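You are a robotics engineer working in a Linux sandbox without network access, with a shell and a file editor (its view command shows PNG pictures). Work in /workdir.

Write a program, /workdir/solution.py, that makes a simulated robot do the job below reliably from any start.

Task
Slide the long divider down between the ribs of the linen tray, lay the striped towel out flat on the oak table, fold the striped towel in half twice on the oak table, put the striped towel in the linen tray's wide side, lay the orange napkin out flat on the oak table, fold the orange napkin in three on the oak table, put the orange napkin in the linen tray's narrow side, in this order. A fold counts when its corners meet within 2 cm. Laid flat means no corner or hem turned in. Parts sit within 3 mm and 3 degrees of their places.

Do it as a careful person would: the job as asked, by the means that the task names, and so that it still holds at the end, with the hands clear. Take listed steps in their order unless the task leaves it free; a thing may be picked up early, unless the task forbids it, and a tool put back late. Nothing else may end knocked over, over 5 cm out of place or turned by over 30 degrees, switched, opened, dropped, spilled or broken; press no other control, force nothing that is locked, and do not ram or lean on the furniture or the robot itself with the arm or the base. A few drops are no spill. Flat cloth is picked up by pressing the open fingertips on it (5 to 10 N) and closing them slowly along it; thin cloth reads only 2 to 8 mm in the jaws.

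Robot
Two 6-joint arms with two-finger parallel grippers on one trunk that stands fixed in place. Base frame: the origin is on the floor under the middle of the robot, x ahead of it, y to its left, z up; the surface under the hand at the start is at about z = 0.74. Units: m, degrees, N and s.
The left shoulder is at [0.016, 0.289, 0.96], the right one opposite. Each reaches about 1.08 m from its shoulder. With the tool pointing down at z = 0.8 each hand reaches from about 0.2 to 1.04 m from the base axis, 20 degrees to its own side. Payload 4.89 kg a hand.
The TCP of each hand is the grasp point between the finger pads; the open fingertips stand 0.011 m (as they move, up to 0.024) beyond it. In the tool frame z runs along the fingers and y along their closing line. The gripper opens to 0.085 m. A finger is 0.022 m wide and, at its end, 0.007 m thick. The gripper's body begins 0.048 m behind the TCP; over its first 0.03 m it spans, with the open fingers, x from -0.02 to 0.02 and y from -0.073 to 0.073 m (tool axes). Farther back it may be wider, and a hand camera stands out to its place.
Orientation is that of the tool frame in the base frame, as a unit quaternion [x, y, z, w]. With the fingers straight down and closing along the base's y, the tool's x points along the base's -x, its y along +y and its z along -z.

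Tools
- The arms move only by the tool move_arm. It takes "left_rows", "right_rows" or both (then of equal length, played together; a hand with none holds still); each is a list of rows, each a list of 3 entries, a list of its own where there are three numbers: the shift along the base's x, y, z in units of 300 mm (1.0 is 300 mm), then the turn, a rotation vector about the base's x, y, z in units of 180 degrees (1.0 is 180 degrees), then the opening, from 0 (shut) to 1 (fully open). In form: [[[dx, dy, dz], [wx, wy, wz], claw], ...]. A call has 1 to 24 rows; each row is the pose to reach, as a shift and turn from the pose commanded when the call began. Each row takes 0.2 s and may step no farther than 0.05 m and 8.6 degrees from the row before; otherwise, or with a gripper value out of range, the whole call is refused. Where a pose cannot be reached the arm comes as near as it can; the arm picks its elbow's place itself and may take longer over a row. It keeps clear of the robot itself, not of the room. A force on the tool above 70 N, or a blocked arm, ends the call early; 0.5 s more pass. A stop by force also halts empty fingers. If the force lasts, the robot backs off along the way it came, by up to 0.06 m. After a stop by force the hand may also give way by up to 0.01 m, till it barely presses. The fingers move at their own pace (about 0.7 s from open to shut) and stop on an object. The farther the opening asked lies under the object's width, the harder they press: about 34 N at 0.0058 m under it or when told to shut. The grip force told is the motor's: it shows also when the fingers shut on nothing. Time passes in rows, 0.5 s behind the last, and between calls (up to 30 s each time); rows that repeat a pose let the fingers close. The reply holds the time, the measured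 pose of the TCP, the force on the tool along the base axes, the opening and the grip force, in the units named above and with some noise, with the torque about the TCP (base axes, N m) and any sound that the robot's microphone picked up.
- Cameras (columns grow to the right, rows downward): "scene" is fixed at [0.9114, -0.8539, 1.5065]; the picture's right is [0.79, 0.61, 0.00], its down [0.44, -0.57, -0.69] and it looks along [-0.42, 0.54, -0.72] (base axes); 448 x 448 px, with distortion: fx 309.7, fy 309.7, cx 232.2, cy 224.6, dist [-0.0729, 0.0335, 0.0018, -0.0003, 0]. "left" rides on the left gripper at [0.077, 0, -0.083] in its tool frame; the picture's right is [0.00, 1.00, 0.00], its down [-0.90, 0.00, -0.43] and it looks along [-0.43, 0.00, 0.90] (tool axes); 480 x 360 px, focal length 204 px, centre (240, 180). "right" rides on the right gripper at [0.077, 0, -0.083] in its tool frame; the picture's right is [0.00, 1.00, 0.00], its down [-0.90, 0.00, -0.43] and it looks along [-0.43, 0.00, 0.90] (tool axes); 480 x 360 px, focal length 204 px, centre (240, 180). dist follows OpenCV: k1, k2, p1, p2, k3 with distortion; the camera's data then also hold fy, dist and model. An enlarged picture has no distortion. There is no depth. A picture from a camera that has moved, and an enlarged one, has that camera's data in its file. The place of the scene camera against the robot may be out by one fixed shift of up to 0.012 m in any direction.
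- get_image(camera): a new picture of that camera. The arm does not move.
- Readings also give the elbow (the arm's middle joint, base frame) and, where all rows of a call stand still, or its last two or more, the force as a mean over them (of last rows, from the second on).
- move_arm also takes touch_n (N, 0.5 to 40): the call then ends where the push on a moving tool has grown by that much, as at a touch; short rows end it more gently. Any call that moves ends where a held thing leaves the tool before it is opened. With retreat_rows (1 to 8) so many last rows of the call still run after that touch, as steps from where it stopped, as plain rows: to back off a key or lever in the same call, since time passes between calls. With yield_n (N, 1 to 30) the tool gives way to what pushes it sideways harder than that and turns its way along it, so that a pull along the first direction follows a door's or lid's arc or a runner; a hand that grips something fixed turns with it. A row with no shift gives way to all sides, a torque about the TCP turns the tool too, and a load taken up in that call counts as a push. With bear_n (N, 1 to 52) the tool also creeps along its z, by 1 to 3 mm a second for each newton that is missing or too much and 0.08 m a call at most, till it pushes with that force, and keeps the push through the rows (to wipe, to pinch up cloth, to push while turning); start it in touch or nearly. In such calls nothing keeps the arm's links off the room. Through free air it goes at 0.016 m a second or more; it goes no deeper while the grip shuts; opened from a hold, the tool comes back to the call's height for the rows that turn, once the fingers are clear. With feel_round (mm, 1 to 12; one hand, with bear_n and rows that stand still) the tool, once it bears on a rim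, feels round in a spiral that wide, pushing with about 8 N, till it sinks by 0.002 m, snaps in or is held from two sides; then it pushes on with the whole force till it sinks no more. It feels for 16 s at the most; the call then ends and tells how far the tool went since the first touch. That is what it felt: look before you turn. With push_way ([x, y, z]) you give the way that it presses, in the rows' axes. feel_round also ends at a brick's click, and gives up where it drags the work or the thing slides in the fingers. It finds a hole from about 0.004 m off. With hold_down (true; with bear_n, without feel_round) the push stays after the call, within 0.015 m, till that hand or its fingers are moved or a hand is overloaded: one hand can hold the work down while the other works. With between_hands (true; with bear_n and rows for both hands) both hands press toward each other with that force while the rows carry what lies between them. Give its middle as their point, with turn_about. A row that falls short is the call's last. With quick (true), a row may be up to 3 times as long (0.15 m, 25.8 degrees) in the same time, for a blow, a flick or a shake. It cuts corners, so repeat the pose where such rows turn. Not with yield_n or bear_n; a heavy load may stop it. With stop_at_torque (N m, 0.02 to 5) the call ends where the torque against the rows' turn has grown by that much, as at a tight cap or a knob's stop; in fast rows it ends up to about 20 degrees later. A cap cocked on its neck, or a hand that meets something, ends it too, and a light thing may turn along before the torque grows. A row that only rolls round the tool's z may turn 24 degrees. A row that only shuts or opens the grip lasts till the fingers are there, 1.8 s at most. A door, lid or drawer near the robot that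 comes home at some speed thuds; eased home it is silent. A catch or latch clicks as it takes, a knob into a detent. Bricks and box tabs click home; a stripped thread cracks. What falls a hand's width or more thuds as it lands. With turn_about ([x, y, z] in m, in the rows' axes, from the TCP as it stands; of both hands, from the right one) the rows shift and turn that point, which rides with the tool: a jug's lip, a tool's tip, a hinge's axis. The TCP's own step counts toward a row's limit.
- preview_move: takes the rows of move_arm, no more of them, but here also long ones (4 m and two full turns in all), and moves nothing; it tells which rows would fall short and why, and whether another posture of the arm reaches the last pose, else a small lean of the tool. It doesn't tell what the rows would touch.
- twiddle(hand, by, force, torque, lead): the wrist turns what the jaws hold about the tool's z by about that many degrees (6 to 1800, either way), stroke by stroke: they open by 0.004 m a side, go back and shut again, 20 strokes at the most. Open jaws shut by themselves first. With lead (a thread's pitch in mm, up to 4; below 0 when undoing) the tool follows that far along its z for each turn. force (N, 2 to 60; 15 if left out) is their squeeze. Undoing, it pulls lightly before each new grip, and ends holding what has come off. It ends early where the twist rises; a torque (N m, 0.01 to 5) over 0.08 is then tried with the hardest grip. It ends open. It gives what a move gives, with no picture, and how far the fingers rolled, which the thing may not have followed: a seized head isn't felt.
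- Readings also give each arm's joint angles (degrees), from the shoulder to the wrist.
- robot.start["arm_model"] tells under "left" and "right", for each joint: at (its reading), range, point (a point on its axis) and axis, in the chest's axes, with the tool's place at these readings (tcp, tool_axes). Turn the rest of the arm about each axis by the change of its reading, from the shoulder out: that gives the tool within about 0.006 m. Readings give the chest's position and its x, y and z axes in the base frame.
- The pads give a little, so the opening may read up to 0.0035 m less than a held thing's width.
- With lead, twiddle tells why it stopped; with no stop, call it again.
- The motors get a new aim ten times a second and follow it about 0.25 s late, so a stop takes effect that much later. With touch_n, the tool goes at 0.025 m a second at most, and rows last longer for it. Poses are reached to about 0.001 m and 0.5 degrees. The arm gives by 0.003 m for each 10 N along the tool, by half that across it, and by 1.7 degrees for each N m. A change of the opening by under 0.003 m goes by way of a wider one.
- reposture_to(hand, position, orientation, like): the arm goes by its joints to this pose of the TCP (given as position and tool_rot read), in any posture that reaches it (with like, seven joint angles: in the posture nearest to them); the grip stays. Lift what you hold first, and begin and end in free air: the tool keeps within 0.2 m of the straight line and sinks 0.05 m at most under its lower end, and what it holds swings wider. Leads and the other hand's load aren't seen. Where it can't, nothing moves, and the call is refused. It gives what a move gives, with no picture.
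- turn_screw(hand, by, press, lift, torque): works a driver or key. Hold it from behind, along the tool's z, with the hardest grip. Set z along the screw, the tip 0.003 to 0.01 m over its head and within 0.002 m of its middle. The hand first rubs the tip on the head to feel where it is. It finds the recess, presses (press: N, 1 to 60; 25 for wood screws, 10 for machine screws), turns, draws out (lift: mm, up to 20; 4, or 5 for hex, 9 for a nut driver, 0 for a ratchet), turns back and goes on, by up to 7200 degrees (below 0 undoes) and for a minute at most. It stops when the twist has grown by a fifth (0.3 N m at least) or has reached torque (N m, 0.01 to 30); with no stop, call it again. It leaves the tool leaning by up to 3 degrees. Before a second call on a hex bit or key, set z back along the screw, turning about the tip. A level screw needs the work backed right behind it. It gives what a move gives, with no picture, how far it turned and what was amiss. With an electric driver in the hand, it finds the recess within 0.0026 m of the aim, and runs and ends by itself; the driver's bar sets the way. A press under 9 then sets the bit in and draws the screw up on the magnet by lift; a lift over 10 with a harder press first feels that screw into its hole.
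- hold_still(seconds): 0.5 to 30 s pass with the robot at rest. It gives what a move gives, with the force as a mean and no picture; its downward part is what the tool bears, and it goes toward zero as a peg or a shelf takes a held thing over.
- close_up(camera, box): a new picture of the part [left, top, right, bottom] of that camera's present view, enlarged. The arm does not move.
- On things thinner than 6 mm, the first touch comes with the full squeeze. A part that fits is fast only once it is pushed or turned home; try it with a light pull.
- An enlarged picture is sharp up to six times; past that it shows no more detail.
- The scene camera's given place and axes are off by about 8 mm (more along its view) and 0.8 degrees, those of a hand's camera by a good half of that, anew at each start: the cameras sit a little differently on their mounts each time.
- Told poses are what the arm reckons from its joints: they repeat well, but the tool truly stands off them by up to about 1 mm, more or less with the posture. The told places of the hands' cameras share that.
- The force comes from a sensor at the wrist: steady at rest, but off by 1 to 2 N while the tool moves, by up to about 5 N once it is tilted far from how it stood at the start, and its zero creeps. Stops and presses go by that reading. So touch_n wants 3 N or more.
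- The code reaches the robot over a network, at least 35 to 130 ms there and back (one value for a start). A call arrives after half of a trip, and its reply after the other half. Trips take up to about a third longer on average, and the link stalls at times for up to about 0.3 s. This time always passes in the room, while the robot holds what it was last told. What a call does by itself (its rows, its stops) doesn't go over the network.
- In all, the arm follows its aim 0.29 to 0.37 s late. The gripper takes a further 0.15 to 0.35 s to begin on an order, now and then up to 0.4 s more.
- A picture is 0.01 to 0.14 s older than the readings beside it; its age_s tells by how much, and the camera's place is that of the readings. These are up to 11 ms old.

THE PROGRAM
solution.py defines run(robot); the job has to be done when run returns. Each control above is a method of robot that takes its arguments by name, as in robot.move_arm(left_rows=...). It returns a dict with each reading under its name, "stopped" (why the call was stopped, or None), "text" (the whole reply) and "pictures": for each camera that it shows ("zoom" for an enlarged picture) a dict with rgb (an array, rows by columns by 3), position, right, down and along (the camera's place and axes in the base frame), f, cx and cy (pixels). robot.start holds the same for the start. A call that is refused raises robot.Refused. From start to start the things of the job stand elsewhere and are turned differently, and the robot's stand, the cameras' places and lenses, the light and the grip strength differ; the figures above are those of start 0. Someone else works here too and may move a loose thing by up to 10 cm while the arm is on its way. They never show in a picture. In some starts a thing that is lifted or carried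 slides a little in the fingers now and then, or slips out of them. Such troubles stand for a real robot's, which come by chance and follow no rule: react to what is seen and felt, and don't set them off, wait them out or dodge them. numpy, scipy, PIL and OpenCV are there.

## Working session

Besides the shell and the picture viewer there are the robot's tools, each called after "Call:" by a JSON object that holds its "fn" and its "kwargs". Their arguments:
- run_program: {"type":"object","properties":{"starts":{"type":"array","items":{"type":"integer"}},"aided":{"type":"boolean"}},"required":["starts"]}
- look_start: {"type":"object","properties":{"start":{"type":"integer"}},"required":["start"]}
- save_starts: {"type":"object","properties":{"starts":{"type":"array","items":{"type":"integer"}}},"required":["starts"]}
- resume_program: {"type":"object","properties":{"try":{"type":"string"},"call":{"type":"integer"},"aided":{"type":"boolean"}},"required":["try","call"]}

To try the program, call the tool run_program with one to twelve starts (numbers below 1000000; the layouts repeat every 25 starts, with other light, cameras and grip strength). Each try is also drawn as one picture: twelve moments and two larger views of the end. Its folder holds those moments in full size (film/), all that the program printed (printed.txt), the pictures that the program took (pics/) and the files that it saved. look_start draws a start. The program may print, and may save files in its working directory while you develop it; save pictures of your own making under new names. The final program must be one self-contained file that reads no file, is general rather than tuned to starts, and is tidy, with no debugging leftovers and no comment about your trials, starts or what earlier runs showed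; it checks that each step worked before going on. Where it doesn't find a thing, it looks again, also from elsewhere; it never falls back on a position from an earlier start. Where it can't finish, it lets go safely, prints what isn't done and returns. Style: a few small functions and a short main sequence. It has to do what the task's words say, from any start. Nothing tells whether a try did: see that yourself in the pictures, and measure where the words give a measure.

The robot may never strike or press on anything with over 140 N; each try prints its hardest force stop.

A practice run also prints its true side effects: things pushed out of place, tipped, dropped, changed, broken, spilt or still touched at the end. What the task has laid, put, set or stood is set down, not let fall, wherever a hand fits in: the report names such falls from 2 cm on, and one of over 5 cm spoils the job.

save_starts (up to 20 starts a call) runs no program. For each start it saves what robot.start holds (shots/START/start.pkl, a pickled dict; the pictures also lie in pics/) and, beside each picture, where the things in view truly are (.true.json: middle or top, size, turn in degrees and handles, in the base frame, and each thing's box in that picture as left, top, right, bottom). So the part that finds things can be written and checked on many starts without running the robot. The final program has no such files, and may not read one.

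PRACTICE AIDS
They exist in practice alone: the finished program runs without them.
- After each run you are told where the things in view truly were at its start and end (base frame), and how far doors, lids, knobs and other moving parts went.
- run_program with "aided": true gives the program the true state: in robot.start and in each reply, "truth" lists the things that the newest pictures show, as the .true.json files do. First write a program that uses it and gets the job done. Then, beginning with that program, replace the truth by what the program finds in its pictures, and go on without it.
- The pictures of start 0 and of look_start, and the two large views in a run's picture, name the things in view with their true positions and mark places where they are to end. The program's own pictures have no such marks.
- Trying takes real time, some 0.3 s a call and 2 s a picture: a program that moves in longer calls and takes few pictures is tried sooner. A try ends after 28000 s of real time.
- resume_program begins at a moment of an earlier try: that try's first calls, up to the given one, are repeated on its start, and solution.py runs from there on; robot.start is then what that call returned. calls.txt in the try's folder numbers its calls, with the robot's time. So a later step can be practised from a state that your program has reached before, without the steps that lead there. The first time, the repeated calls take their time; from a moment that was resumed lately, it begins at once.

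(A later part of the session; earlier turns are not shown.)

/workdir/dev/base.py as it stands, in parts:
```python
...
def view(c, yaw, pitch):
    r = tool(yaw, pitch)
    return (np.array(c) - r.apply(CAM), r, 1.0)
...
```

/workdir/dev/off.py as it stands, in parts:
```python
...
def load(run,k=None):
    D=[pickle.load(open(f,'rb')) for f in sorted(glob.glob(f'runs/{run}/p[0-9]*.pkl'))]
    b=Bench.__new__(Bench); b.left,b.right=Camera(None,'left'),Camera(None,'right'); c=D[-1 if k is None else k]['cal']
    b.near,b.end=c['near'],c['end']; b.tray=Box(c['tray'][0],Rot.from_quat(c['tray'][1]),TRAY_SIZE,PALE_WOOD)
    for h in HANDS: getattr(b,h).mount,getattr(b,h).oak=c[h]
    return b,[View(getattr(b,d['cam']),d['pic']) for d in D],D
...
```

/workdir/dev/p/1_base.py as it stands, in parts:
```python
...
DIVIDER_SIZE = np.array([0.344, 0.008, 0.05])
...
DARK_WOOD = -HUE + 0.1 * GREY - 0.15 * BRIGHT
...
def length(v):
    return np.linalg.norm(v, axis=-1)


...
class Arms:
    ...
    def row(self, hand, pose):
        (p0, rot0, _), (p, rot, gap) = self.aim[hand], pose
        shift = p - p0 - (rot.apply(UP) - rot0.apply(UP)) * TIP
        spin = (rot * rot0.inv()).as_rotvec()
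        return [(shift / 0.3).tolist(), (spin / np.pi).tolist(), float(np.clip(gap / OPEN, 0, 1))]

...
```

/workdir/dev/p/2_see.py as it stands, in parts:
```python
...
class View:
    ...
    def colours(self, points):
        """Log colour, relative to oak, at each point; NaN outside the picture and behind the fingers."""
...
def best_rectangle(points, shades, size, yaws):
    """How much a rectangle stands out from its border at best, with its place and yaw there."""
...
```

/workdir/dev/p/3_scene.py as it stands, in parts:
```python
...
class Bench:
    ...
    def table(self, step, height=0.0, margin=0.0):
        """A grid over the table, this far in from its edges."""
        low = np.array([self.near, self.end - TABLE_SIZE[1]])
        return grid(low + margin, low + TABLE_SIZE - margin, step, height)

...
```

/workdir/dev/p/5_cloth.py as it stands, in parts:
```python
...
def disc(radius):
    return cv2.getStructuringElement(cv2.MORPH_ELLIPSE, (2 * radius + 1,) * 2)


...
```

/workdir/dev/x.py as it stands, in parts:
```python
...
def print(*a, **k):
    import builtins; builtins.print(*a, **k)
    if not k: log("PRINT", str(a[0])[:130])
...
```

```bash
cd /workdir && cat dev/p/4_divider.py dev/p/5_cloth.py
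```

```text
def refind_tray(bench):
    """See whether the tray is where it was, and measure it anew if not."""
    tray, share = fit(bench.tray, rim_views(bench.watch(), bench.tray), (), (0.002,))
    for offset in ([-0.1, -0.25, 0.48], [0, -0.3, 0.4], [-0.15, -0.15, 0.45]):
        if share > 0.6:
            bench.tray = tray
            return tray
        view = bench.right.look(bench.tray.centre, offset, 90)
        tray = spot_tray(bench, [view])
        tray, share = fit(tray, rim_views(view, tray), ON_TABLE, (0.008, 0.003, 0.0015))
        bench.watch()
    raise Again("the tray is not seen clearly")


# ---------------------------------------------------------------- divider

def end_views(view, divider):
    return view.camera.close_ups(view, divider.point(np.outer([-0.12, 0.12], X)))


def sight_divider(bench, target, offset):
    """The darkest bar in a view: how clear it is, its middle, the eye, the rays to its ends, and close-ups."""
    view = bench.left.look(target, offset, -90 * np.sign(offset[1]))
    points, (eye, _) = bench.table(0.005, 0.03, 0.02), view.frame()
    dark = np.clip(view.colours(points) @ DARK_WOOD - 0.05, 0, 0.3)
    score, centre, yaw = best_rectangle(points, dark, (DIVIDER_SIZE[0], 0.03), range(-90, 90, 2))
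    bar = Box(centre, turn(UP, yaw), DIVIDER_SIZE, DARK_WOOD)
    return score, centre, eye, unit(bar.point(np.outer([-0.17, 0.17], X)) - eye), end_views(view, bar)


def crossing(eyes, rays):
    """The point nearest to all rays."""
    across = [np.eye(3) - np.outer(ray, ray) for ray in rays]
    return np.linalg.solve(sum(across), sum(a @ eye for a, eye in zip(across, eyes)))


def find_divider(bench, target):
    """Look at the divider from both sides and from above; it may stand, lean or lie anywhere about the tray."""
    for back, aside, needed in ((0.06, 0.24, 0.55), (0.1, 0.14, 0.55), (0.06, 0.2, 0.45), (0.03, 0.12, 0.35)):
        sights = [sight_divider(bench, target, [-back, y, 0.45]) for y in (-aside, aside)]
        _, _, eyes, rays, close = zip(*sights)
        (a, b), target = (crossing(eyes, pair) for pair in zip(*rays)), at(best(sights)[1])
        slope = np.degrees(np.arcsin(unit(b - a)[2]))
        guess, fits = Box((a + b) / 2, turn(UP, heading(b - a)) * turn(Y, -slope), DIVIDER_SIZE, DARK_WOOD), []
        if length(guess.centre - target) > 0.12:
            continue
        views = sum(close, end_views(bench.left.look(guess.centre, [-back, 0.02, 0.4], -90), guess))
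        for roll in (0, -0.6, 0.6, 1.5):
            divider, share = fit(guess.moved(np.r_[0, 0, 0, roll, 0, 0]), views, ANY_WAY, (0.02, 0.012, 0.008, 0.004))
            lowest = divider.centre[2] - abs(divider.rot.as_matrix()[2]) @ DIVIDER_SIZE / 2
            if share > needed and length(divider.centre - guess.centre) < 0.04 and -0.007 < lowest - TABLE < 0.055:
                fits.append((share + 0.1 * (abs(divider.rot.apply(Y)[2]) < 0.1), divider))
        if fits:
            _, divider = best(fits)
            return divider.moved(np.r_[0, 0, 0, np.pi * (divider.rot.apply(UP) @ (Y + UP) < 0), 0, 0])
    raise Again("the divider is not found")


def in_hand(arms, spot, hold):
    """Where the divider is when the fingertips are at spot and the tool is turned as hold, in its axes."""
    p, rot = arms.pose("left")
    return Box(p - (rot * hold.inv()).apply(spot), rot * hold.inv(), DIVIDER_SIZE, DARK_WOOD)


def take(arms, divider, spot, hold, width):
    """Grip the divider at spot, or up to 11 mm short of it if the fingertips meet something."""
    p, rot = divider.point(spot), divider.rot * hold
    back = rot.apply(-UP)
    arms.go({"left": (p + back * 0.07 + UP * 0.08, rot, width + 0.022)}, {"left": (p + back * 0.055,)})
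    if arms.go({"left": (p,)}, touch_n=5):
        arms.shift(["left"], back * 0.0005)
    short = length(arms.pose("left")[0] - p)
    if short < 0.011:
        arms.shift(["left"], 0, 0.0, rows=3, hold=3)
    if abs(arms.width("left") - width) > 0.005:
        arms.shift(["left"], 0, width + 0.022, hold=2)
        arms.shift(["left"], back * 0.08)
        raise Again("the divider is not gripped")
    return in_hand(arms, spot - hold.apply(UP * short), hold)


def carry(arms, divider, *places, **options):
    """Bring the held divider through these places (centre, orientation); returns where it then is."""
    p, rot = arms.pose("left")
    spot, hold = divider.rot.inv().apply(p - divider.centre), divider.rot.inv() * rot
    arms.go(*({"left": (centre + turned.apply(spot), turned * hold)} for centre, turned in places),
            step=0.025, **options)
    if arms.width("left") < 0.003:
        raise Again("the divider slipped out of the fingers")
    return in_hand(arms, spot, hold)


def lay_on_edge(bench, divider):
    """Put a divider that lies flat over the table's left edge, so that a finger gets under it."""
    arms, ledge = bench.arms, [bench.near + 0.29, bench.end - 0.016]
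    lying = turn(UP, -15) * turn(X, -90)
    divider = take(arms, divider, Y * 0.012, turn(X, 90) * tool(), DIVIDER_SIZE[2])
    divider = carry(arms, divider, (at(divider.centre, 0.075), divider.rot),
                    (at(ledge - Y[:2] * 0.02, 0.065), lying), (at(ledge, 0.025), lying))
    divider = carry(arms, divider, (at(ledge, 0.003), lying), touch_n=4)
    arms.shift(["left"], 0, 0.07, rows=3, hold=2)
    arms.shift(["left"], UP * 0.12)
    return replace(divider, centre=at(divider.centre, DIVIDER_SIZE[1] / 2))


def slide_clear(bench, divider):
    """Slide a fallen divider under the fingertips to where there is room to grip it."""
    arms, tray, start = bench.arms, bench.tray, at(divider.centre)
    across, along = tray.rot.inv().apply(start - tray.centre)[1], level(divider.rot.apply(X))
    goal = at(tray.point(Y * (WIDE_SIDE if across > SLOT else NARROW_SIDE)[0]))
    if abs(across) > TRAY_SIZE[1] / 2:
        goal = at([bench.near + 0.19, tray.point([-0.2, across + 0.005 * np.sign(across), 0])[1]])
    if length(goal - start) < 0.025:
        return divider
    arms.go({"left": (divider.centre + UP * 0.12, tool(heading(along) - 90), 0.04)},
            {"left": (divider.centre + UP * 0.035,)})
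    arms.go({"left": (start,)}, touch_n=6)
    arms.shift(["left"], goal - start, step=0.012, bear_n=PRESS)
    arms.aim["left"] = (*arms.pose("left"), 0.04)
    arms.shift(["left"], UP * 0.1)
    return find_divider(bench, goal)


def pick_up_divider(bench):
    divider, spot = find_divider(bench, at(bench.tray.centre + Y * 0.22)), -UP * 0.009
    if divider.rot.apply(UP)[2] < 0.93 and divider.centre[2] < TABLE + 0.04 and divider.centre[1] < bench.end - 0.06:
        divider = slide_clear(bench, divider)
    if divider.rot.apply(UP)[2] < 0.7:
        spot = np.array([-0.06, 0, 0.004])
        if divider.point(spot)[1] < bench.end:
            divider = lay_on_edge(bench, divider)
    return take(bench.arms, divider, spot, tool(), DIVIDER_SIZE[1])


def measure_divider(bench, divider):
    """Where the divider truly is in the plane of the slot; it can shift and tilt in the fingers."""
    view = bench.right.look()
    divider, _ = fit(divider, [view], IN_ITS_PLANE, (0.025, 0.015, 0.008))
    return fit(divider, end_views(view, divider), IN_ITS_PLANE, (0.008, 0.004))


def raised(divider):
    """How far the higher end of the upright divider is above its seat."""
    return divider.point(np.outer([-0.5, 0.5], X) * DIVIDER_SIZE)[:, 2].max() - TABLE - SEAT


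def insert_divider(bench):
    """Lower the divider in small circles, so that each end finds its way between the ribs."""
    arms, divider = bench.arms, pick_up_divider(bench)
    for radius in (0.0025, 0.003, 0.0035, 0.004, 0.005):
        divider = carry(arms, divider, (at(divider.centre, 0.09), divider.rot),
                        (at(divider.centre, 0.09), turn(UP, heading(divider.rot.apply(X)))),
                        (at(bench.tray.point(Y * 0.26), 0.09), bench.tray.rot))
        tray = refind_tray(bench)
        seat, (divider, _) = at(tray.point(Y * SLOT), SEAT), measure_divider(bench, divider)
        divider = carry(arms, divider, (at(divider.centre, 0.09), tray.rot), (seat + UP * 0.055, tray.rot), hold=2)
        divider, _ = measure_divider(bench, divider)
        helix = [seat + way(45 * k) * radius + UP * (0.043 - k * 0.0004) for k in range(33)] + [seat + UP * 0.026]
        divider, _ = measure_divider(bench, carry(arms, divider, *((p, tray.rot) for p in helix)))
        if raised(divider) < 0.031:
            divider = carry(arms, divider, (at(divider.centre, SEAT - 0.003), divider.rot), touch_n=12)
            divider, _ = measure_divider(bench, divider)
            if raised(divider) < 0.008:
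                break
    else:
        raise Failed("the divider does not go between the ribs")
    arms.shift(["left"], 0, 0.03, rows=3, hold=2)
    arms.shift(["left"], UP * 0.15)
    divider, share = measure_divider(bench, replace(divider, centre=seat, rot=tray.rot))
    if share < 0.4 or abs(raised(divider)) > 0.006:
        raise Again("the divider is not seated")


# ---------------------------------------------------------------- finding cloth

def disc(radius):
    return cv2.getStructuringElement(cv2.MORPH_ELLIPSE, (2 * radius + 1,) * 2)


def striped(colours, _):
    """Green, and the white beside it."""
    green = cv2.morphologyEx(np.uint8(colours @ HUE > 0.33), cv2.MORPH_OPEN, disc(1))
    return (colours @ ORANGE < -0.2) & (cv2.dilate(green, disc(5)) > 0)


def orange(colours, off_table):
    """What is nearer in colour to the orange beside it than to the wood round it."""
    floor = off_table & (colours @ (GREY - BRIGHT / 2) > 0.1)
    shade = cv2.GaussianBlur(colours @ ORANGE * ~floor, (3, 3), 1)
    patch = largest_patch(shade > max(0.6 * cv2.blur(np.nan_to_num(shade), (21, 21)).max(), 0.11))
    for _ in range(4):
        ring = (cv2.dilate(np.uint8(patch), disc(12)) > patch) & np.isfinite(shade)
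        if ring.any():
            total, count = (cv2.blur(np.where(patch, values, 0), (41, 41)) for values in (np.nan_to_num(shade), 1.0))
            inside = (total + 0.002 * np.nanmedian(shade[patch])) / (count + 0.002)
            patch = largest_patch(shade > (np.fmax(inside, 0.11) + np.clip(np.median(shade[ring]), -0.04, 0.05)) / 2)
    return patch


@dataclass
class Cloth:
    name: str
    pattern: callable
    long: float
    wide: float
    spots: np.ndarray = None     # what it covered when last seen
    corners: np.ndarray = None

    def side(self, direction):
        """The left and right end of the side that faces this way, then those of the opposite side."""
        turns = [np.roll(self.corners, k, 0)[[1, 0, 2, 3]] for k in range(4)]
        return max(turns, key=lambda c: level(c[0] + c[1] - c[2] - c[3]) @ direction)

    def ends(self, direction):
        """The middle of the side that faces this way, and that of the opposite side."""
        return self.side(direction).reshape(2, 2, 3).mean(1)

    def extent(self, direction):
        return length(np.subtract(*self.ends(direction)))

    def border(self, direction):
        """Where both open fingertips just reach the side that faces this way, and the way it faces."""
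        a, b, _, _ = self.side(direction)
        out = np.cross(level(a - b), UP)
        ahead, aside = np.array([out, level(a - b)]) @ (self.spots - middle(a, b)).T
        depth = min(ahead[abs(aside - finger) < 0.005].max(initial=-0.05) for finger in (-0.043, 0.043))
        return middle(a, b) + out * (depth + 0.001), out

    def misfit(self, long, wide):
        """How much longer each side is than that of a rectangle of this size."""
        sides = length(self.corners - np.roll(self.corners, 1, 0))
        return np.roll(sides, int(sides @ [1, -1, 1, -1] < 0)) - [long, wide, long, wide]


def largest_patch(mask):
    mask = cv2.morphologyEx(cv2.morphologyEx(np.uint8(mask), cv2.MORPH_OPEN, disc(1)), cv2.MORPH_CLOSE, disc(3))
    contours, _ = cv2.findContours(mask, cv2.RETR_EXTERNAL, cv2.CHAIN_APPROX_NONE)
    return cv2.drawContours(mask * 0, sorted(contours, key=cv2.contourArea)[-1:], -1, 1, cv2.FILLED) > 0


def outline(bench, view, cloth, least=3):
    """The spots that the cloth covers, their corners (anticlockwise), and whether all of it is in view."""
    points = bench.table(0.002, 0, -0.06)[:-22, 30:]
    colours = view.colours(points + UP * 0.003)
    red, green, blue = np.moveaxis(colours, -1, 0)
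    overexposed = red + view.camera.oak[0] > np.log(248)
    red[overexposed] = np.maximum(red, 2 * green - blue)[overexposed]
    patch = largest_patch(cloth.pattern(colours, (points[..., 0] < bench.near) | (points[..., 1] > bench.end)))
    if cv2.erode(np.uint8(patch), disc(least)).sum() < 300:
        return None, None, False
    spots = points[patch]
    angle = cv2.minAreaRect(np.float32(spots[:, :2]))[2]
    diagonals = np.array([way(angle + 45 + 90 * k) for k in range(4)])
    corners = spots[np.argmax(spots @ diagonals.T, 0)] + diagonals * 0.004
    return spots, corners, np.isfinite(colours[cv2.dilate(np.uint8(patch), disc(3)) > 0]).all()


def find(bench, cloth, place, yaw=90):
    """Look down on the cloth; where it is not wholly in view, look again from elsewhere."""
    elsewhere = [bench.place(*spot) for spot in ((0.4, 0), (0.4, -0.24), (0.15, 0.5), (0.48, 0.5), (0.4, 0.15))]
    for attempt in range(8):
        left = place[1] > bench.place(0, 0.22)[1]
        camera, other = (bench.left, "right") if left else (bench.right, "left")
        offset = [np.clip(place[0], 0.3 if left else 0.42, 0.72) - place[0], 0, min(0.44 + 0.03 * attempt, 0.56)]
        bench.park(other)
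        view = camera.look(at(place), offset, 0 if left else yaw)
        cloth.spots, cloth.corners, whole = outline(bench, view, cloth, 8)
        if whole:
            return cloth
        place = elsewhere[attempt % 5] if cloth.corners is None else middle(*cloth.corners)
    raise Failed(f"the {cloth.name} is not found")


def corner_near(bench, camera, cloth, corner, shift):
    """Where the camera sees a corner of the cloth that has been drawn along by about this shift."""
    spots, outward = outline(bench, camera.look(), cloth)[0], level(corner - middle(*cloth.corners))
    seen = corner + shift if spots is None else spots[np.argmax(spots @ outward)] + outward * 0.003
    return seen if length(seen - corner - shift) < 0.04 else corner + shift


def still_there(bench, cloth):
    """Make sure, with the hands just above it, that the cloth has not been moved."""
    known = np.float32(cloth.corners[:, :2])
    for camera in (bench.left, bench.right):
        _, corners, _ = outline(bench, camera.look(), cloth)
        if corners is None or min(cv2.pointPolygonTest(known, tuple(p[:2]), True) for p in corners) < -0.018:
            raise Again(f"the {cloth.name} has been moved")
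```

```bash
cd /workdir && cat dev/p/6_hands.py dev/p/7_steps.py
```

```text
# ---------------------------------------------------------------- handling cloth

def over(grips, height, gap):
    """The goals that hold the lowest corner of the open fingers this high above each grip's point."""
    goals = {}
    for hand, (p, rot) in grips.items():
        corner = [0.011, gap / 2 + 0.007, -drawn_back(gap)]
        goals[hand] = (p + UP * (height + abs(rot.as_matrix()[2]) @ corner), rot, gap)
    return goals


def drawn_back(gap):
    """How much shorter the fingers are when open."""
    return 0.0125 * (gap / OPEN) ** 3.5


def press(arms, grips, gap):
    """Press the open fingertips on the cloth. Returns a function that gives goals which keep that push."""
    arms.go(over(grips, 0.07, gap), over(grips, 0.025, gap))
    free = {h: arms.push(h) for h in grips}
    arms.go(*(over(grips, height, gap) for height in (0.007, 0.004, 0.002, 0.001, 0, -0.001)))
    for _ in range(5):
        lack = {h: PRESS - arms.push(h) + free[h] for h in grips}
        if max(map(abs, lack.values())) < 0.2 * PRESS:
            break
        arms.go({h: (arms.aim[h][0] - UP * GIVE * lack[h],) for h in grips}, step=0.001)
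    sunk = {h: arms.aim[h][0] - p for h, (p, _, _) in over(grips, 0, gap).items()}
    return lambda goal, gap: {h: (p + sunk[h], rot, gap) for h, (p, rot, _) in over(goal, 0, gap).items()}


def drag(bench, grips, *goals, gap=0.08):
    """Slide the cloth over the table under the open fingertips."""
    arms = bench.arms
    for hand in set(HANDS) - set(grips):
        bench.park(hand)
    pressing = press(arms, grips, gap)
    arms.go(*(pressing(goal, gap) for goal in goals), step=0.035)
    arms.shift(grips, UP * 0.09)


def pinch(bench, cloth, left, right, tilt):
    """Pinch up a ridge from left to right. Returns a function that gives goals for carrying the ridge.

    The ridge is carried a little slack and with its ends tilted up; pulled taut, the cloth hangs in flutes."""
    arms, centre, line = bench.arms, middle(left, right), heading(left - right)
    grips = {**reach("left", left, tool(line - 180, 4)), **reach("right", right, tool(line, 4))}
    arms.go(over(grips, 0.07, PINCH), hold=2)
    still_there(bench, cloth)
    pressing = press(arms, grips, PINCH)
    arms.go(pressing(grips, 0.0), pressing(grips, 0.0), over(grips, 0.006, 0.0), hold=1)
    if not all(map(arms.holds, HANDS)):
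        arms.go(pressing(grips, 0.0), pressing(grips, PINCH + 0.015), rows=2, hold=1)
        arms.shift(HANDS, UP * 0.09)
        raise Again(f"the {cloth.name} is not pinched well")

    def carried(to, height, new_line=line, roll=0):
        spin, goals = turn(UP, new_line - line), {}
        for hand, (p, rot) in grips.items():
            p = at(to + spin.apply(p - centre - level(p - centre) * 0.001), height)
            goals.update(reach(hand, p, turn(way(new_line), roll) * spin * rot * turn(Y, tilt)))
        return goals
    return carried


def let_go(arms, hands, away):
    """Raise the upper finger off the cloth and draw the lower one out from under it."""
    across = arms.aim[hands[0]][1].apply(Y)
    arms.shift(hands, across * np.sign(across[2]) * 0.012, 0.028, rows=3, hold=2)
    arms.shift(hands, away + UP * 0.008, step=0.013)
    righted = turn(np.cross(UP, level(away)), -15)
    arms.go({h: (arms.aim[h][0] + level(away) * 0.02 + UP * 0.09, righted * arms.aim[h][1]) for h in hands})


def rolled(direction, roll):
    """Fingers closing in the upright plane of this direction, and pointing toward it by roll."""
    return turn(np.cross(direction, UP), roll) * tool(heading(direction) + 90)


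def sweep(arms, origin, direction, *stations, **options):
    """Take the left hand through stations (distance along the direction, height, roll)."""
    arms.go(*(reach("left", at(origin + direction * along, height), rolled(direction, roll), 0.3)
              for along, height, roll in stations), **options)


def tow(bench, p, direction, stops):
    """Drag a strip by its front, the hand turning as the strip trails behind it."""
    goals, tail = [{"left": (p, tool(heading(direction) % 180 - 90, LEAN))}], p - direction * 0.2
    for stop in stops:
        for p in np.linspace(p, stop, int(length(stop - p) / 0.033) + 2)[1:]:
            tail = p - level(p - tail) * 0.2
            goals.append({"left": (p, tool(heading(p - tail) % 180 - 90, LEAN))})
    drag(bench, *goals, gap=0.07)


def bring_over_edge(bench, cloth, overhang):
    """Slide a folded cloth along the front of the tray until its end sticks out over the table's left edge."""
    lane, beside = bench.near + 0.1, bench.tray.centre[1]
    route = [at(p) for p in ((lane + 0.07, beside - 0.32), (max(lane - 0.01, 0.305), beside - 0.2),
                             (lane - 0.01, beside - 0.06), (lane, bench.end - 0.1))]
    long = 0
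    for _ in range(8):
        front, back = cloth.ends(Y)
        direction, long = level(front - back), max(long - 0.002, length(front - back))
        front = back + direction * long   # an end that droops over the edge looks shorter than it is
        if abs(front[1] - bench.end - overhang) < 0.005 and direction[1] > 0.98:
            return
        if front[1] < bench.end - 0.06:
            start = front - direction * 0.075
            tow(bench, start, direction, [p for p in route if p[1] > start[1] - 0.05 * (p[0] < start[0])])
        else:
            drag(bench, {"left": (front - direction * 0.08, tool(heading(direction) - 90, LEAN))},
                 {"left": (at([lane, bench.end + overhang - 0.08]), tool(0, LEAN))}, gap=0.07)
        find(bench, cloth, at([lane, bench.end - long / 2]))
    raise Failed(f"the {cloth.name} does not come to the table's edge")


def take_by_end(bench, cloth, overhang, aside=0.0):
    """Grip all layers of a folded cloth, one finger under its overhanging end; returns where."""
    bring_over_edge(bench, cloth, overhang)
    arms, edge = bench.arms, at([cloth.ends(Y)[0][0] + aside, bench.end])
    rot = rolled(-Y, 52)

    def lower_finger(out, height, gap=0.074):
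        return {"left": (at(edge + Y * out, height) + rot.apply([0, -gap / 2, drawn_back(gap)]), rot, gap)}

    arms.go(lower_finger(0.07, 0.08), lower_finger(0.06, -0.028), lower_finger(0.022, -0.028))
    arms.go(lower_finger(0.004, -0.028), step=0.0015, touch_n=5)   # feel for the table's edge
    beside = arms.aim["left"][0] + Y * 0.002
    arms.go({"left": (beside,)}, {"left": (beside + UP * 0.031,)}, lower_finger(0.001, 0.0065), step=0.008)
    arms.go(lower_finger(-0.003, 0.022, 0.0), rows=9, hold=5)
    if not arms.holds("left"):
        arms.go(lower_finger(0.05, 0.04, 0.03), lower_finger(0.05, 0.12))
        find(bench, cloth, middle(*cloth.corners))
        raise Again(f"the end of the {cloth.name} is not gripped")
    return edge


# ---------------------------------------------------------------- laying out, folding and stowing

def push_back(bench, cloth):
    """Slide a cloth out of the room that the other one needs."""
    front, back = find(bench, cloth, bench.place(0.55, 0.04)).ends(-X)
    if cloth.corners[:, 0].min() < bench.near + 0.48:
        drag(bench, reach("right", front + level(back - front) * 0.16, tool(heading(back - front), 20)),
             reach("right", bench.place(0.67, 0.035), tool(0, 20)), gap=0.04)
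        if find(bench, cloth, bench.place(0.62, 0.035)).corners[:, 0].min() < bench.near + 0.47:
            raise Again(f"the {cloth.name} is in the way")


def fetch(bench, cloth):
    """Slide a rumpled cloth to the front and turn it so that its pleats run from left to right."""
    a, b, c, d = find(bench, cloth, bench.place(0.55, -0.1)).side(Y)
    pleats = (heading(max(a + b - c - d, a + c - b - d, key=length)) - 45) % 180 + 45
    start, yaw = middle(a, b, c, d), (pleats - 45) % 90 + 45
    if pleats < 135:
        via, goal = at([bench.near + 0.33, start[1]]), bench.place(0.28)
    else:
        start, via, goal = start - X * 0.03, bench.place(0.4, -0.06), bench.place(max(0.45 - bench.near, 0.1), 0.03)
    drag(bench, reach("right", start, tool(yaw)), reach("right", via, tool(yaw)),
         reach("right", goal, tool(yaw + 90 - pleats)), gap=0.075)
    if length(middle(*find(bench, cloth, goal).corners) - goal) > 0.08:
        raise Again(f"the {cloth.name} did not come along")


def pull_out(bench, cloth, x):
    """Draw the far hem back to x."""
    (hem, out), goal = cloth.border(X), bench.place(x - bench.near)
    drag(bench, reach("right", hem - out * 0.014, tool(heading(out), -10)), reach("right", goal, tool(0, -10)))
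    find(bench, cloth, goal - X * cloth.long / 2)


def pull_in(bench, cloth):
    """Draw the near hem to the table's edge, where a part of it that is turned under falls open."""
    hem, out = cloth.border(-X)
    edge, inside = (reach("left", bench.place(x), tool(0, -4)) for x in (0.008, 0.113))
    drag(bench, reach("left", hem - out * 0.027, tool(heading(-out), -4)), edge)
    if cloth.extent(X) > cloth.long - 0.085:
        drag(bench, inside, *[edge] * 5, inside)
    find(bench, cloth, bench.place(cloth.long / 3))


def flatten(bench, cloth):
    """Draw the cloth to and fro by its hems until its outline has its full size."""
    goal = max(bench.near + 0.02 + cloth.long, 0.66)
    if cloth.extent(X) < 0.17:
        pull_out(bench, cloth, goal)
    for attempt in range(7):
        if cloth.misfit(cloth.long, cloth.wide).min() > -0.012 - 0.002 * attempt:
            return
        pull_in(bench, cloth)
        pull_out(bench, cloth, goal)
    raise Failed(f"the {cloth.name} does not lie flat")


def turn_across(bench, cloth):
    """Turn the flat cloth by two corners until each hand can reach one of its hems."""
    _, left, right, _ = cloth.side(-X)
    centre, inward = middle(*cloth.corners), level(right - left) * 0.035
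    angle = 121 - heading(np.subtract(*cloth.ends(-X))) % 360
    goal = bench.place(min(0.255, 0.56 - bench.near), -0.12)

    def grips(share):
        spin, to = turn(UP, angle * share), centre + (goal - centre) * share
        return {**reach("left", to + spin.apply(left + inward - centre), spin * tool(-30, 18 * share - 18)),
                **reach("right", to + spin.apply(right - inward - centre), spin * tool(120))}

    drag(bench, *map(grips, np.linspace(0, 1, 10)), gap=0.04)
    if find(bench, cloth, goal, 31).extent(way(121)) < cloth.long - 0.03:
        raise Failed(f"the {cloth.name} did not turn flat")


def check_fold(cloth, long, wide):
    misfit = abs(cloth.misfit(long, wide)).max()
    if misfit > 0.035:
        raise Failed(f"the outline of the folded {cloth.name} is {misfit * 100:.0f} cm off")


def fold_lengthwise(bench, cloth):
    """Lift the cloth by the middle of both hems, so that its halves hang together, and lay it down."""
    arms, (left, right) = bench.arms, find(bench, cloth, middle(*cloth.corners), 31).ends(way(121))
    inward, start, drop = level(right - left) * 0.019, middle(left, right), cloth.wide / 2 - 0.02
    ridge = pinch(bench, cloth, left + inward, right - inward, 6)
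    line, ahead, end = 105, way(15), bench.place(0.255, -0.085)
    foot = end - ahead * (drop + 0.05)
    arms.go(ridge(start, 0.012), ridge(start, drop * 0.6), ridge(start, drop + 0.02),
            ridge(middle(start, foot), drop + 0.04, line + 8), ridge(foot, drop + 0.035, line), step=0.03, hold=5)
    arms.go(ridge(foot + ahead * 0.01, drop + 0.02, line), ridge(foot + ahead * 0.09, drop - 0.02, line, 20),
            ridge(end - ahead * 0.02, 0.035, line, 40), ridge(end, 0.012, line, 40), step=0.02)
    let_go(arms, HANDS, ahead * 0.06)
    check_fold(find(bench, cloth, end - ahead * 0.07, 15), cloth.long, cloth.wide / 2)


def fold_across(bench, cloth):
    """Carry one end of the strip over and a little too far, so that its loose corners trail as it lands."""
    grip, (a, b, c, d) = take_by_end(bench, cloth, 0.024, -0.012), cloth.side(Y)
    skew = np.clip(heading(b - a) + heading(d - c), -12, 12)
    end = c + turn(UP, skew).apply((grip - a) * (X - Y)) + [-0.003, 0.0285, 0]
    arc = ((0.34, 0.05, 10), (0.29, 0.09, -35), (0.26, 0.115, -45), (0.21, 0.15, -45), (0.16, 0.15, -45),
           (0.1, 0.135, -45), (0.04, 0.1, -45), (-0.006, 0.06, -45), (0, 0.018, -45))
    bench.arms.go(*(reach("left", at(end + Y * to_go - X * 0.008 * bool(to_go), height),
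                          rolled(way(skew * (1 - to_go / 0.4) - 90), roll), 0.3)
                    for to_go, height, roll in arc), step=0.02)
    let_go(bench.arms, ["left"], -Y * 0.045)
    check_fold(find(bench, cloth, middle(c, d) + Y * cloth.long / 4), cloth.long / 2, cloth.wide / 2)


def turn_round(bench, cloth):
    """Turn the folded cloth end for end, so that it will be carried by the end where its layers are loose."""
    front, back = cloth.ends(-Y)
    tow(bench, front + level(back - front) * 0.075, level(front - back), [bench.place(0.1, 0.06), bench.place(0.15, -0.06)])
    front, back = find(bench, cloth, bench.place(0.14, -0.02)).ends(-Y)
    drag(bench, {"left": (middle(front, back), tool(heading(front - back)))},
         {"left": (bench.place(0.14, -0.02), tool(95))})
    if length(find(bench, cloth, bench.place(0.14, -0.02)).misfit(cloth.long / 2, cloth.wide / 2)) > 0.06:
        raise Failed(f"the {cloth.name} did not keep its folds")


def fold_in_three(bench, cloth):
    """Lift the cloth a third from its near hem, and lay that ridge on the far hem."""
    arms, (right, left, _, _) = bench.arms, find(bench, cloth, middle(*cloth.corners)).side(-X)
    third, held, inward = cloth.long / 3, 0.022, level(right - left)
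    ahead, swing = np.cross(UP, inward), third - held
    left, right = left + ahead * (third - 0.004) + inward * 0.022, right + ahead * (third - 0.009) - inward * 0.017
    ridge, start = pinch(bench, cloth, left, right, 0), middle(left, right)
    arms.go(ridge(start, 0.012), ridge(start, swing + 0.012),
            ridge(start + ahead * 0.022, swing + 0.012, roll=15), step=0.015, hold=2)
    hem = [corner_near(bench, camera, cloth, corner, -ahead * swing)
           for camera, corner in zip((bench.left, bench.right), cloth.side(X))]
    line = heading(hem[0] - hem[1]) + 1.5
    ahead = way(line - 90)
    end = middle(*hem) - ahead * (held - 0.004) + inward * 0.008
    arms.go(ridge(end - ahead * swing * 0.35, swing * 0.76, line, 33), ridge(end, 0.018, line, 33), step=0.015)
    let_go(arms, HANDS, ahead * 0.06)
    check_fold(find(bench, cloth, end - ahead * 0.02), cloth.wide, third)


def stow(bench, cloth, side, width, overhang, aside, roll):
    """Let the folded cloth hang from one end, set its foot down at the tray's far wall and lay it in."""
    arms, tray = bench.arms, refind_tray(bench)
    edge, drop = take_by_end(bench, cloth, overhang, aside), cloth.extent(Y) - overhang
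    end, along = at(tray.point([-0.1, side + aside * 0.6, 0])), tray.rot.apply(X)
    peek("grip")
    sweep(arms, edge, -Y, (0.02, 0.05, 15), (0.05, 0.09, roll - 20), (0.08, 0.16, roll - 15),
          (0.1, drop + 0.1, roll - 10), step=0.025)
    sweep(arms, end, along, (drop + 0.052, drop + 0.1, roll), step=0.03, hold=6)
    peek("over")
    sweep(arms, end, along, (drop + 0.052, drop + 0.022, roll), (drop - 0.053, drop - 0.018, roll),
          (0.04, 0.05, roll + 10), (0.015, 0.026, 28), (0, 0.024, 28), step=0.02)
    peek("held")
    let_go(arms, ["left"], -along * (overhang + 0.008))
    centre = at(tray.point(Y * side))
    spots = tray.rot.inv().apply(find(bench, cloth, centre).spots - centre)
    if (abs(spots[:, :2]) - [DIVIDER_SIZE[0] / 2, width / 2]).max() > 0.02:
        raise Failed(f"the {cloth.name} does not lie within its side of the tray")


# ---------------------------------------------------------------- the job

def stand_clear(arms):
    """Set down whatever is held, open the fingers and raise both hands."""
    for hand in HANDS:
        p, _, gap = arms.aim[hand]
        if gap < 0.001 < arms.width(hand):
            arms.go({hand: (at(p, 0.015),)}, touch_n=6)
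        arms.shift([hand], 0, max(gap, arms.width(hand) + 0.02), rows=3)
        arms.go({hand: (at(p, max(p[2] - TABLE, 0.2)),)})


def attempt(bench, step, *things):
    for _ in range(10):
        try:
            return step(bench, *things)
        except Again as trouble:
            print(f"Trying again: {trouble}.")
            stand_clear(bench.arms)
    raise Failed("ten attempts went wrong")


def run(robot):
    bench = Bench(robot)
    towel, napkin = Cloth("striped towel", striped, 0.448, 0.29), Cloth("orange napkin", orange, 0.277, 0.268)
    steps = [("finding the table and the tray", survey),
             ("sliding the divider in", insert_divider),
             ("making room for the towel", push_back, napkin),
             ("fetching the towel", fetch, towel),
             ("laying the towel flat", flatten, towel),
             ("turning the towel", turn_across, towel),
             ("folding the towel once", fold_lengthwise, towel),
             ("folding the towel again", fold_across, towel),
             ("turning the folded towel", turn_round, towel),
             ("putting the towel in the wide side", stow, towel, *WIDE_SIDE, 0.027, 0.012, -10),
             ("fetching the napkin", fetch, napkin),
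             ("laying the napkin flat", flatten, napkin),
             ("folding the napkin in three", fold_in_three, napkin),
             ("putting the napkin in the narrow side", stow, napkin, *NARROW_SIDE, 0.034, 0, 18)]
    try:
        while steps:
            attempt(bench, *steps[0][1:])
            steps.pop(0)
        print("The job is done.")
    except (Failed, robot.Refused) as trouble:
        print(f"Stopped: {trouble}. Not done: {', '.join(step[0] for step in steps)}.")
        stand_clear(bench.arms)
```

```bash
cd /workdir && cat dev/hook.py dev/s.sh dev/ed.py dev/off.py dev/dw.py; ls; ls dev
```

```text
# ================= debug hook
import pickle, traceback
np.set_printoptions(precision=1, suppress=True, linewidth=250)
KNOWN, REC, CLOCK, W = {}, [], [0], []
def log(*a):
    with open("log.txt", "a") as f: print("%4.0f" % CLOCK[0], *a, file=f)
def mm(v, d=0): return str(np.round(np.asarray(v, float) * 1000, d).astype(float if d else int).tolist()).replace(" ", "")
class Spy:
    def __init__(s, robot): s.robot, s.start, s.Refused, s.n = robot, robot.start, robot.Refused, 0; s.keep("start", {}, robot.start)
    def keep(s, name, kw, rep):
        KNOWN.update({x["name"]: x for x in (rep.get("truth") or [])}); CLOCK[0] = rep.get("time", CLOCK[0])
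        if name in ("get_image", "close_up"):
            for p in rep["pictures"].values():
                pickle.dump(dict(pic=p, truth=rep.get("truth"), cam=kw["camera"], t=CLOCK[0], call=s.n, who=[f.name for f in traceback.extract_stack()][-9:-2], cal=STATE()), open("p%03d.pkl" % len(REC), "wb")); REC.append(1)
        elif name == "move_arm":
            W.append(mm([rep[h + "_gripper_width"] for h in HANDS], 1))
            extra = [l for l in rep["text"].split("\n") if not l.startswith(("left_", "right_", "chest", "time", "left joints", "right joints", "hardest")) and "stops so far" not in l]
            if extra and not ("held thing" in rep["text"] and min(r[-1][2] for k, r in kw.items() if k.endswith("rows")) > 0): log("  !", " | ".join(extra).replace("; the commanded pose is now the measured one", " CP").replace("approached as far as the arm can", "")[:200])
    def __getattr__(s, name):
        def call(**kw): s.n += 1; rep = getattr(s.robot, name)(**kw); s.keep(name, kw, rep); return rep
        return call
B = []
def STATE(): return B and dict(near=B[0].near, end=B[0].end, tray=B[0].tray and (B[0].tray.centre, B[0].tray.rot.as_quat()), left=(B[0].left.mount, B[0].left.oak.copy()), right=(B[0].right.mount, B[0].right.oak.copy()))
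_init = Bench.__init__
def _i(s, r): _init(s, r); B.append(s)
Bench.__init__ = _i
def wrap(name, after):
    f = globals()[name]
    def g(*a, **k):
        try: r = f(*a, **k)
        except (Again, Failed) as e: log("RAISE", name, repr(e), W[-3:]); raise
        try: after(r, *a, **k)
        except Exception as e: log("hookerr", name, repr(e))
        return r
    globals()[name] = g
def rel(box):
    if box.size is TRAY_SIZE or not B[0].tray: return mm(box.centre[:2], 1) + " %.2f" % heading(box.rot.apply(X))
    t = B[0].tray; return mm(t.rot.inv().apply(box.centre - at(t.point(Y * SLOT), 0.03)), 1) + mm((t.rot.inv() * box.rot).as_euler("xyz", degrees=True) / 1000, 2)
wrap("fit", lambda r, box, views, free, spans, cameras=(): log("fit", "T" if box.size is TRAY_SIZE else "D", len(REC), len(views), mm(spans[-1]), rel(r[0]), "%.2f" % r[1], *(mm(c.mount, 1) for c in cameras)))
wrap("carry", lambda r, *a, **k: log("carry", rel(r), mm(B[0].arms.width("left"), 1)))
wrap("survey", lambda r, b: log("table", mm([b.near, b.end], 1), KNOWN.get("oak table", {}).get("top"), KNOWN.get("linen tray", {}).get("centre")))
def guarded(f):
    def g(robot):
        try: f(robot)
        except Exception: log("EXC", traceback.format_exc()[-700:])
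    return g
#!/bin/bash
# summary of a run
for d in /workdir/runs/$1_start*; do echo "${d##*_start}:" $(grep -E 'DONE (fold|stow|flatten)|PEEK|PRINT|EXC|Error|hookerr|  !' $d/log.txt | grep -vE 'changed by as much|other arm; short by 0.0[012]' | sed -E 's/^ *([0-9]+) DONE (fold_)?/\1 /; s/PRINT //; s/^ *[0-9]+ PEEK ([a-z]+) [a-z_]+ [0-9]+/\1/; s/hand out of reach.*: the arm//; s/ m and .* degrees.//; s/out\[[^]]*\]//; s/lengthwise/F1/; s/across/F2/; s/in_three/F3/; s/flatten/fl/' | cut -c1-150 | tr '\n' '|'); done
import glob
def sub(a,b,files='dev/p/*.py'):
    hits=[f for f in glob.glob(files) if a in open(f).read()]
    assert len(hits)==1 and open(hits[0]).read().count(a)==1,(a,hits)
    s=open(hits[0]).read(); open(hits[0],'w').write(s.replace(a,b))
def redef(name,new,files='dev/p/*.py'):
    import re
    for f in glob.glob(files):
        s=open(f).read(); m=re.search(r'^( *)def %s\(.*?\n(?=\n*(?:\1[^ \n]|[^ \n]|\Z))'%name,s,re.S|re.M)
        if m: open(f,'w').write(s[:m.start()]+new.strip('\n')+'\n'+s[m.end():]); return
    raise KeyError(name)
import pickle,glob,time,os,sys
exec(''.join(open(f).read() for f in sorted(glob.glob('dev/p/*.py'))))
np.set_printoptions(precision=1,suppress=True,linewidth=200)
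def load(run,k=None):
    D=[pickle.load(open(f,'rb')) for f in sorted(glob.glob(f'runs/{run}/p[0-9]*.pkl'))]
    b=Bench.__new__(Bench); b.left,b.right=Camera(None,'left'),Camera(None,'right'); c=D[-1 if k is None else k]['cal']
    b.near,b.end=c['near'],c['end']; b.tray=Box(c['tray'][0],Rot.from_quat(c['tray'][1]),TRAY_SIZE,PALE_WOOD)
    for h in HANDS: getattr(b,h).mount,getattr(b,h).oak=c[h]
    return b,[View(getattr(b,d['cam']),d['pic']) for d in D],D
def draw(v,box=None,span=0.003,g=1):
    a=np.ascontiguousarray((255*(v.rgb/255)**g).astype(np.uint8)[...,::-1])
    if box is None: return a
    for c,al in box.outline(v.frame()[0]):
        p=v.pixels(box.point(c+np.outer(np.linspace(-.5,.5,40),al*box.size)))
        for q in p: cv2.circle(a,tuple(np.clip(q*16,-1e5,1e5).astype(int)),8,(255,255,0),-1,cv2.LINE_AA,4)
    for m in edge_marks(v,box,span)[0]:
        cv2.circle(a,tuple(((v.centre+v.focal*m[2,:2]/m[2,2])*16).astype(int)),16,(0,0,255),-1,cv2.LINE_AA,4)
    return a
def sheet(ims,cols,sc=1):
    ims=list(ims)
    while len(ims)%cols: ims.append(ims[0]*0)
    cv2.imwrite('/tmp/a.png',cv2.resize(np.vstack([np.hstack(ims[i:i+cols]) for i in range(0,len(ims),cols)]),None,fx=sc,fy=sc,interpolation=cv2.INTER_AREA))
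if os.path.exists('/tmp/a.png'): os.remove('/tmp/a.png')
class Replay:
    def __init__(s,run,k=0): s.D=[pickle.load(open(f,'rb')) for f in sorted(glob.glob(f'runs/{run}/p[0-9]*.pkl'))]; s.k=k; s.robot=s; s.T={x['name']:x for d in s.D[:3] for x in d['truth'] or []}
    def go(s,*a,**k): pass
    shift=go
    def get_image(s,camera,**k): s.k+=1; p=s.D[s.k-1]['pic']; return dict(pictures={camera:p,'zoom':p})
    close_up=get_image
def replay(run):
    b=Bench.__new__(Bench); b.arms=Replay(run); b.left,b.right=Camera(b.arms,'left'),Camera(b.arms,'right'); return b
# python3 dev/dw.py RUN starts n : the top views of the divider searches
exec(open('dev/off.py').read())
ims=[]; N=int(sys.argv[3])
for s in sys.argv[2].split(','):
    b,V,D=load(f'{sys.argv[1]}_start{s}',30); row=[]
    for k,d in enumerate(D):
        if d['who'][-2:]==['find_divider','look']:
            a=draw(V[k],g=.7)[:260,60:420].copy(); cv2.putText(a,f"{s} t{d['t']:.0f} end {b.end:.3f}",(5,20),0,.6,(255,255,255),2); row.append(a)
    row=row[1:N+1]; ims+=row+[a*0]*(N-len(row))
sheet(ims,N)
dev
pics
runs
shots
solution.py
start0
at.sh
b.sh
base.py
c1.py
cloth1.py
cloth2.py
cloth3.py
crop.py
dbg.py
dv.py
dw.py
e.py
e.sh
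e1.py
e10.py
e11.py
e12.py
e13.py
e2.py
e20.py
e25.py
e26.py
e28.py
e3.py
e33.py
e38.py
e39.py
e4.py
e42.py
e43.py
e5.py
e6.py
e7.py
e8.py
e9.py
ed.py
h.py
hook.py
lay.py
m1.py
mont.py
off.py
p
pq.py
r.py
s.sh
sum.py
t5.py
t6.py
t7.py
t8.py
v.py
x.py
x0.py
```

```bash
cd /workdir && cat > /tmp/t.py <<'EOF'
exec(open('dev/off.py').read())
import itertools
def variants(b,view):
    points=b.table(0.005,0.03,0.02); sh=view.colours(points)@DARK_WOOD
    dark=np.clip(sh-0.05,0,0.3); out=[]
    out.append(best_rectangle(points,dark,(DIVIDER_SIZE[0],0.03),range(-90,90,2)))
    # unknown counts as the local mean
    k=np.isfinite(dark); loc=cv2.blur(np.nan_to_num(dark),(21,21))/(cv2.blur(k*1.0,(21,21))+1e-6)
    out.append(best_rectangle(points,dark-loc,(DIVIDER_SIZE[0],0.03),range(-90,90,2)))
    d2=np.nan_to_num(dark,nan=0.3).astype(np.float32)
    out.append(best_rectangle(points,cv2.morphologyEx(d2,cv2.MORPH_TOPHAT,disc(8)),(DIVIDER_SIZE[0],0.03),range(-90,90,2)))
    return out
for run in sorted(glob.glob('runs/064_start*')):
    run=run[5:]
    b,V,D=load(run,30); row=[]
    for k,d in enumerate(D):
        if d['who'][-2:]==['sight_divider','look']:
            T=[x for x in d['truth'] or [] if 'divider' in x['name'] and 'stand' not in x['name']]
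            if not T: row.append('-'); continue
            c=np.array(T[0].get('centre') or T[0].get('middle'))
            row.append(str([ (int(1000*length((v[1]-c)[:2])),int(v[0]*1000)) for v in variants(b,V[k])]).replace(' ',''))
    print(run,*row)
EOF
python3 /tmp/t.py
```

```text
064_start26 [(9,179),(9,166),(9,179)] [(3,150),(3,140),(3,150)] [(50,68),(44,63),(50,68)] [(35,161),(17,148),(35,161)]
064_start27 [(10,155),(10,144),(10,155)] [(11,124),(11,119),(11,124)] [(23,68),(23,67),(23,68)] [(21,106),(21,95),(21,106)]
064_start28 [(8,158),(8,148),(8,158)] [(7,150),(2,141),(7,150)] [(14,123),(14,90),(14,113)] [(8,108),(11,96),(8,108)] [(13,140),(13,108),(13,140)] [(23,105),(22,90),(23,105)] [(11,135),(10,104),(11,135)] [(14,79),(14,61),(14,79)] [(12,125),(10,99),(12,125)] [(24,86),(170,85),(24,86)] [(16,117),(16,93),(16,117)] [(159,72),(159,62),(159,71)] [(2,127),(2,104),(2,125)] [(14,94),(14,84),(210,156)] [(16,122),(16,96),(16,122)] [(178,72),(168,61),(178,72)] [(2,123),(2,100),(2,121)] [(14,83),(14,74),(214,171)] [(19,127),(19,99),(19,127)] [(178,69),(159,59),(178,69)] [(2,116),(2,95),(2,115)] [(14,90),(14,79),(214,185)] [(16,118),(16,93),(16,118)] [(178,63),(173,53),(178,63)] [(2,120),(2,97),(2,117)] [(14,86),(14,78),(214,169)] [(16,123),(16,96),(16,123)] [(159,66),(149,56),(159,66)] [(6,121),(2,98),(6,119)] [(14,89),(14,79),(14,89)] [(12,160),(12,137),(12,160)] [(17,133),(17,100),(17,133)] [(16,157),(14,132),(16,157)] [(20,142),(15,119),(20,142)]
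064_start29 [(11,169),(11,157),(11,169)] [(14,181),(14,169),(14,181)] [(128,51),(128,48),(128,51)] [(29,164),(29,146),(29,164)] [(33,80),(33,78),(33,80)] [(33,52),(28,52),(33,52)]
064_start31 [(8,164),(8,148),(8,164)] [(6,120),(6,110),(6,120)] [(33,73),(33,73),(33,73)] [(21,160),(21,152),(21,160)]
064_start33 [(8,160),(8,141),(9,154)] [(11,162),(11,137),(11,149)] [(303,69),(164,70),(164,68)] [(26,152),(26,135),(26,153)] [(41,103),(41,104),(23,108)] [(154,105),(5,83),(24,81)] [(164,73),(164,80),(164,75)] [(24,167),(24,155),(24,169)] [(23,86),(23,88),(23,88)] [(154,92),(154,70),(771,261)] [(189,66),(164,71),(164,69)] [(28,155),(28,138),(28,156)] [(41,101),(41,102),(41,103)] [(154,113),(5,92),(28,90)] [(164,68),(164,75),(164,71)] [(24,164),(24,151),(385,172)] [(23,92),(23,94),(23,95)] [(154,88),(154,66),(771,291)] [(189,63),(164,66),(186,65)] [(28,169),(28,151),(28,171)] [(41,106),(41,107),(41,110)] [(154,89),(5,69),(5,67)] [(23,123),(23,121),(23,126)] [(11,139),(11,136),(11,139)]
064_start35 [(8,180),(8,165),(8,180)] [(4,202),(4,193),(4,202)] [(15,113),(15,111),(15,112)] [(4,148),(4,141),(4,148)] [(7,151),(7,143),(7,151)] [(2,196),(2,188),(2,193)] [(31,82),(31,86),(31,82)] [(19,231),(19,207),(19,231)]
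064_start37 [(10,165),(10,153),(10,165)] [(10,152),(10,138),(10,152)] [(176,41),(176,39),(176,41)] [(29,145),(29,128),(29,145)] [(36,81),(36,78),(36,81)] [(47,40),(47,39),(47,40)]
064_start38 [(5,147),(5,133),(5,147)] [(2,193),(2,166),(2,189)] [(18,89),(18,81),(18,89)] [(17,82),(9,65),(17,82)] [(9,86),(9,80),(9,86)] [(17,218),(17,205),(17,218)] [(19,158),(19,143),(19,158)] [(8,194),(10,175),(10,191)]
064_start4 [(8,189),(8,175),(8,189)] [(6,175),(6,163),(6,175)] [(185,40),(185,38),(186,43)] [(34,112),(34,97),(34,112)] [(403,111),(403,104),(405,108)] [(302,56),(37,51),(37,51)] [(351,21),(295,16),(372,27)] [(98,67),(49,47),(510,126)] [(46,86),(42,82),(46,86)] [(71,48),(41,47),(775,234)]
064_start40 [(5,172),(5,161),(5,172)] [(6,196),(6,185),(6,196)] [(35,118),(35,103),(35,118)] [(34,252),(34,230),(34,251)] [(12,145),(12,103),(12,132)] [(11,116),(18,83),(11,109)] [(9,157),(9,124),(9,155)] [(3,116),(9,86),(3,113)] [(32,131),(33,103),(32,117)] [(9,56),(13,42),(9,45)] [(32,131),(33,103),(32,116)] [(7,56),(13,41),(7,46)] [(32,128),(33,102),(32,118)] [(7,58),(13,42),(18,46)] [(58,100),(23,75),(65,78)] [(108,70),(20,51),(468,73)] [(65,109),(25,83),(65,87)] [(22,57),(22,40),(856,114)] [(67,98),(20,77),(67,85)] [(22,59),(13,43),(22,50)] [(41,114),(41,89),(41,95)] [(25,49),(19,36),(24,44)]
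064_start44 [(12,150),(12,139),(12,150)] [(5,75),(5,71),(1007,76)] [(12,104),(12,97),(12,104)] [(15,129),(15,115),(15,129)] [(30,91),(30,75),(30,86)] [(28,43),(14,34),(1098,76)] [(30,97),(30,80),(30,94)] [(23,46),(14,36),(1195,130)] [(30,91),(30,74),(30,86)] [(112,41),(18,32),(1093,69)] [(64,88),(25,67),(64,82)] [(97,49),(21,39),(97,49)] [(75,84),(22,66),(75,77)] [(21,40),(25,33),(842,130)] [(90,68),(33,55),(34,66)] [(85,32),(28,29),(1200,88)] [(103,61),(41,49),(119,58)] [(403,33),(31,31),(481,99)] [(148,63),(33,47),(148,57)] [(85,32),(31,30),(543,127)] [(92,57),(28,43),(92,56)] [(188,31),(29,28),(332,31)] [(81,66),(33,53),(81,65)] [(28,28),(28,25),(1104,75)] [(134,65),(36,51),(134,65)] [(178,31),(34,29),(456,46)] [(146,56),(33,44),(146,56)] [(48,30),(29,27),(812,126)] [(112,53),(33,41),(112,51)] [(258,29),(29,26),(327,31)] [(59,66),(33,54),(33,64)] [(106,33),(184,29),(554,58)] [(114,69),(36,54),(114,65)] [(383,36),(34,33),(383,36)] [(56,55),(33,43),(152,52)] [(249,39),(249,34),(789,122)] [(134,60),(29,50),(134,60)] [(138,29),(31,27),(702,155)] [(34,69),(33,55),(34,69)] [(100,32),(28,27),(1099,68)] [(56,58),(41,47),(56,55)] [(403,36),(34,33),(227,38)] [(148,61),(33,47),(148,55)] [(29,32),(34,30),(553,72)] [(87,52),(39,40),(87,52)] [(288,38),(263,31),(293,35)] [(105,72),(33,58),(85,70)] [(49,33),(28,30),(1200,64)] [(144,67),(34,52),(136,63)] [(85,32),(31,30),(522,157)] [(141,60),(33,47),(141,55)] [(249,41),(249,35),(954,123)] [(112,52),(38,41),(112,52)] [(125,25),(29,22),(326,32)]
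```

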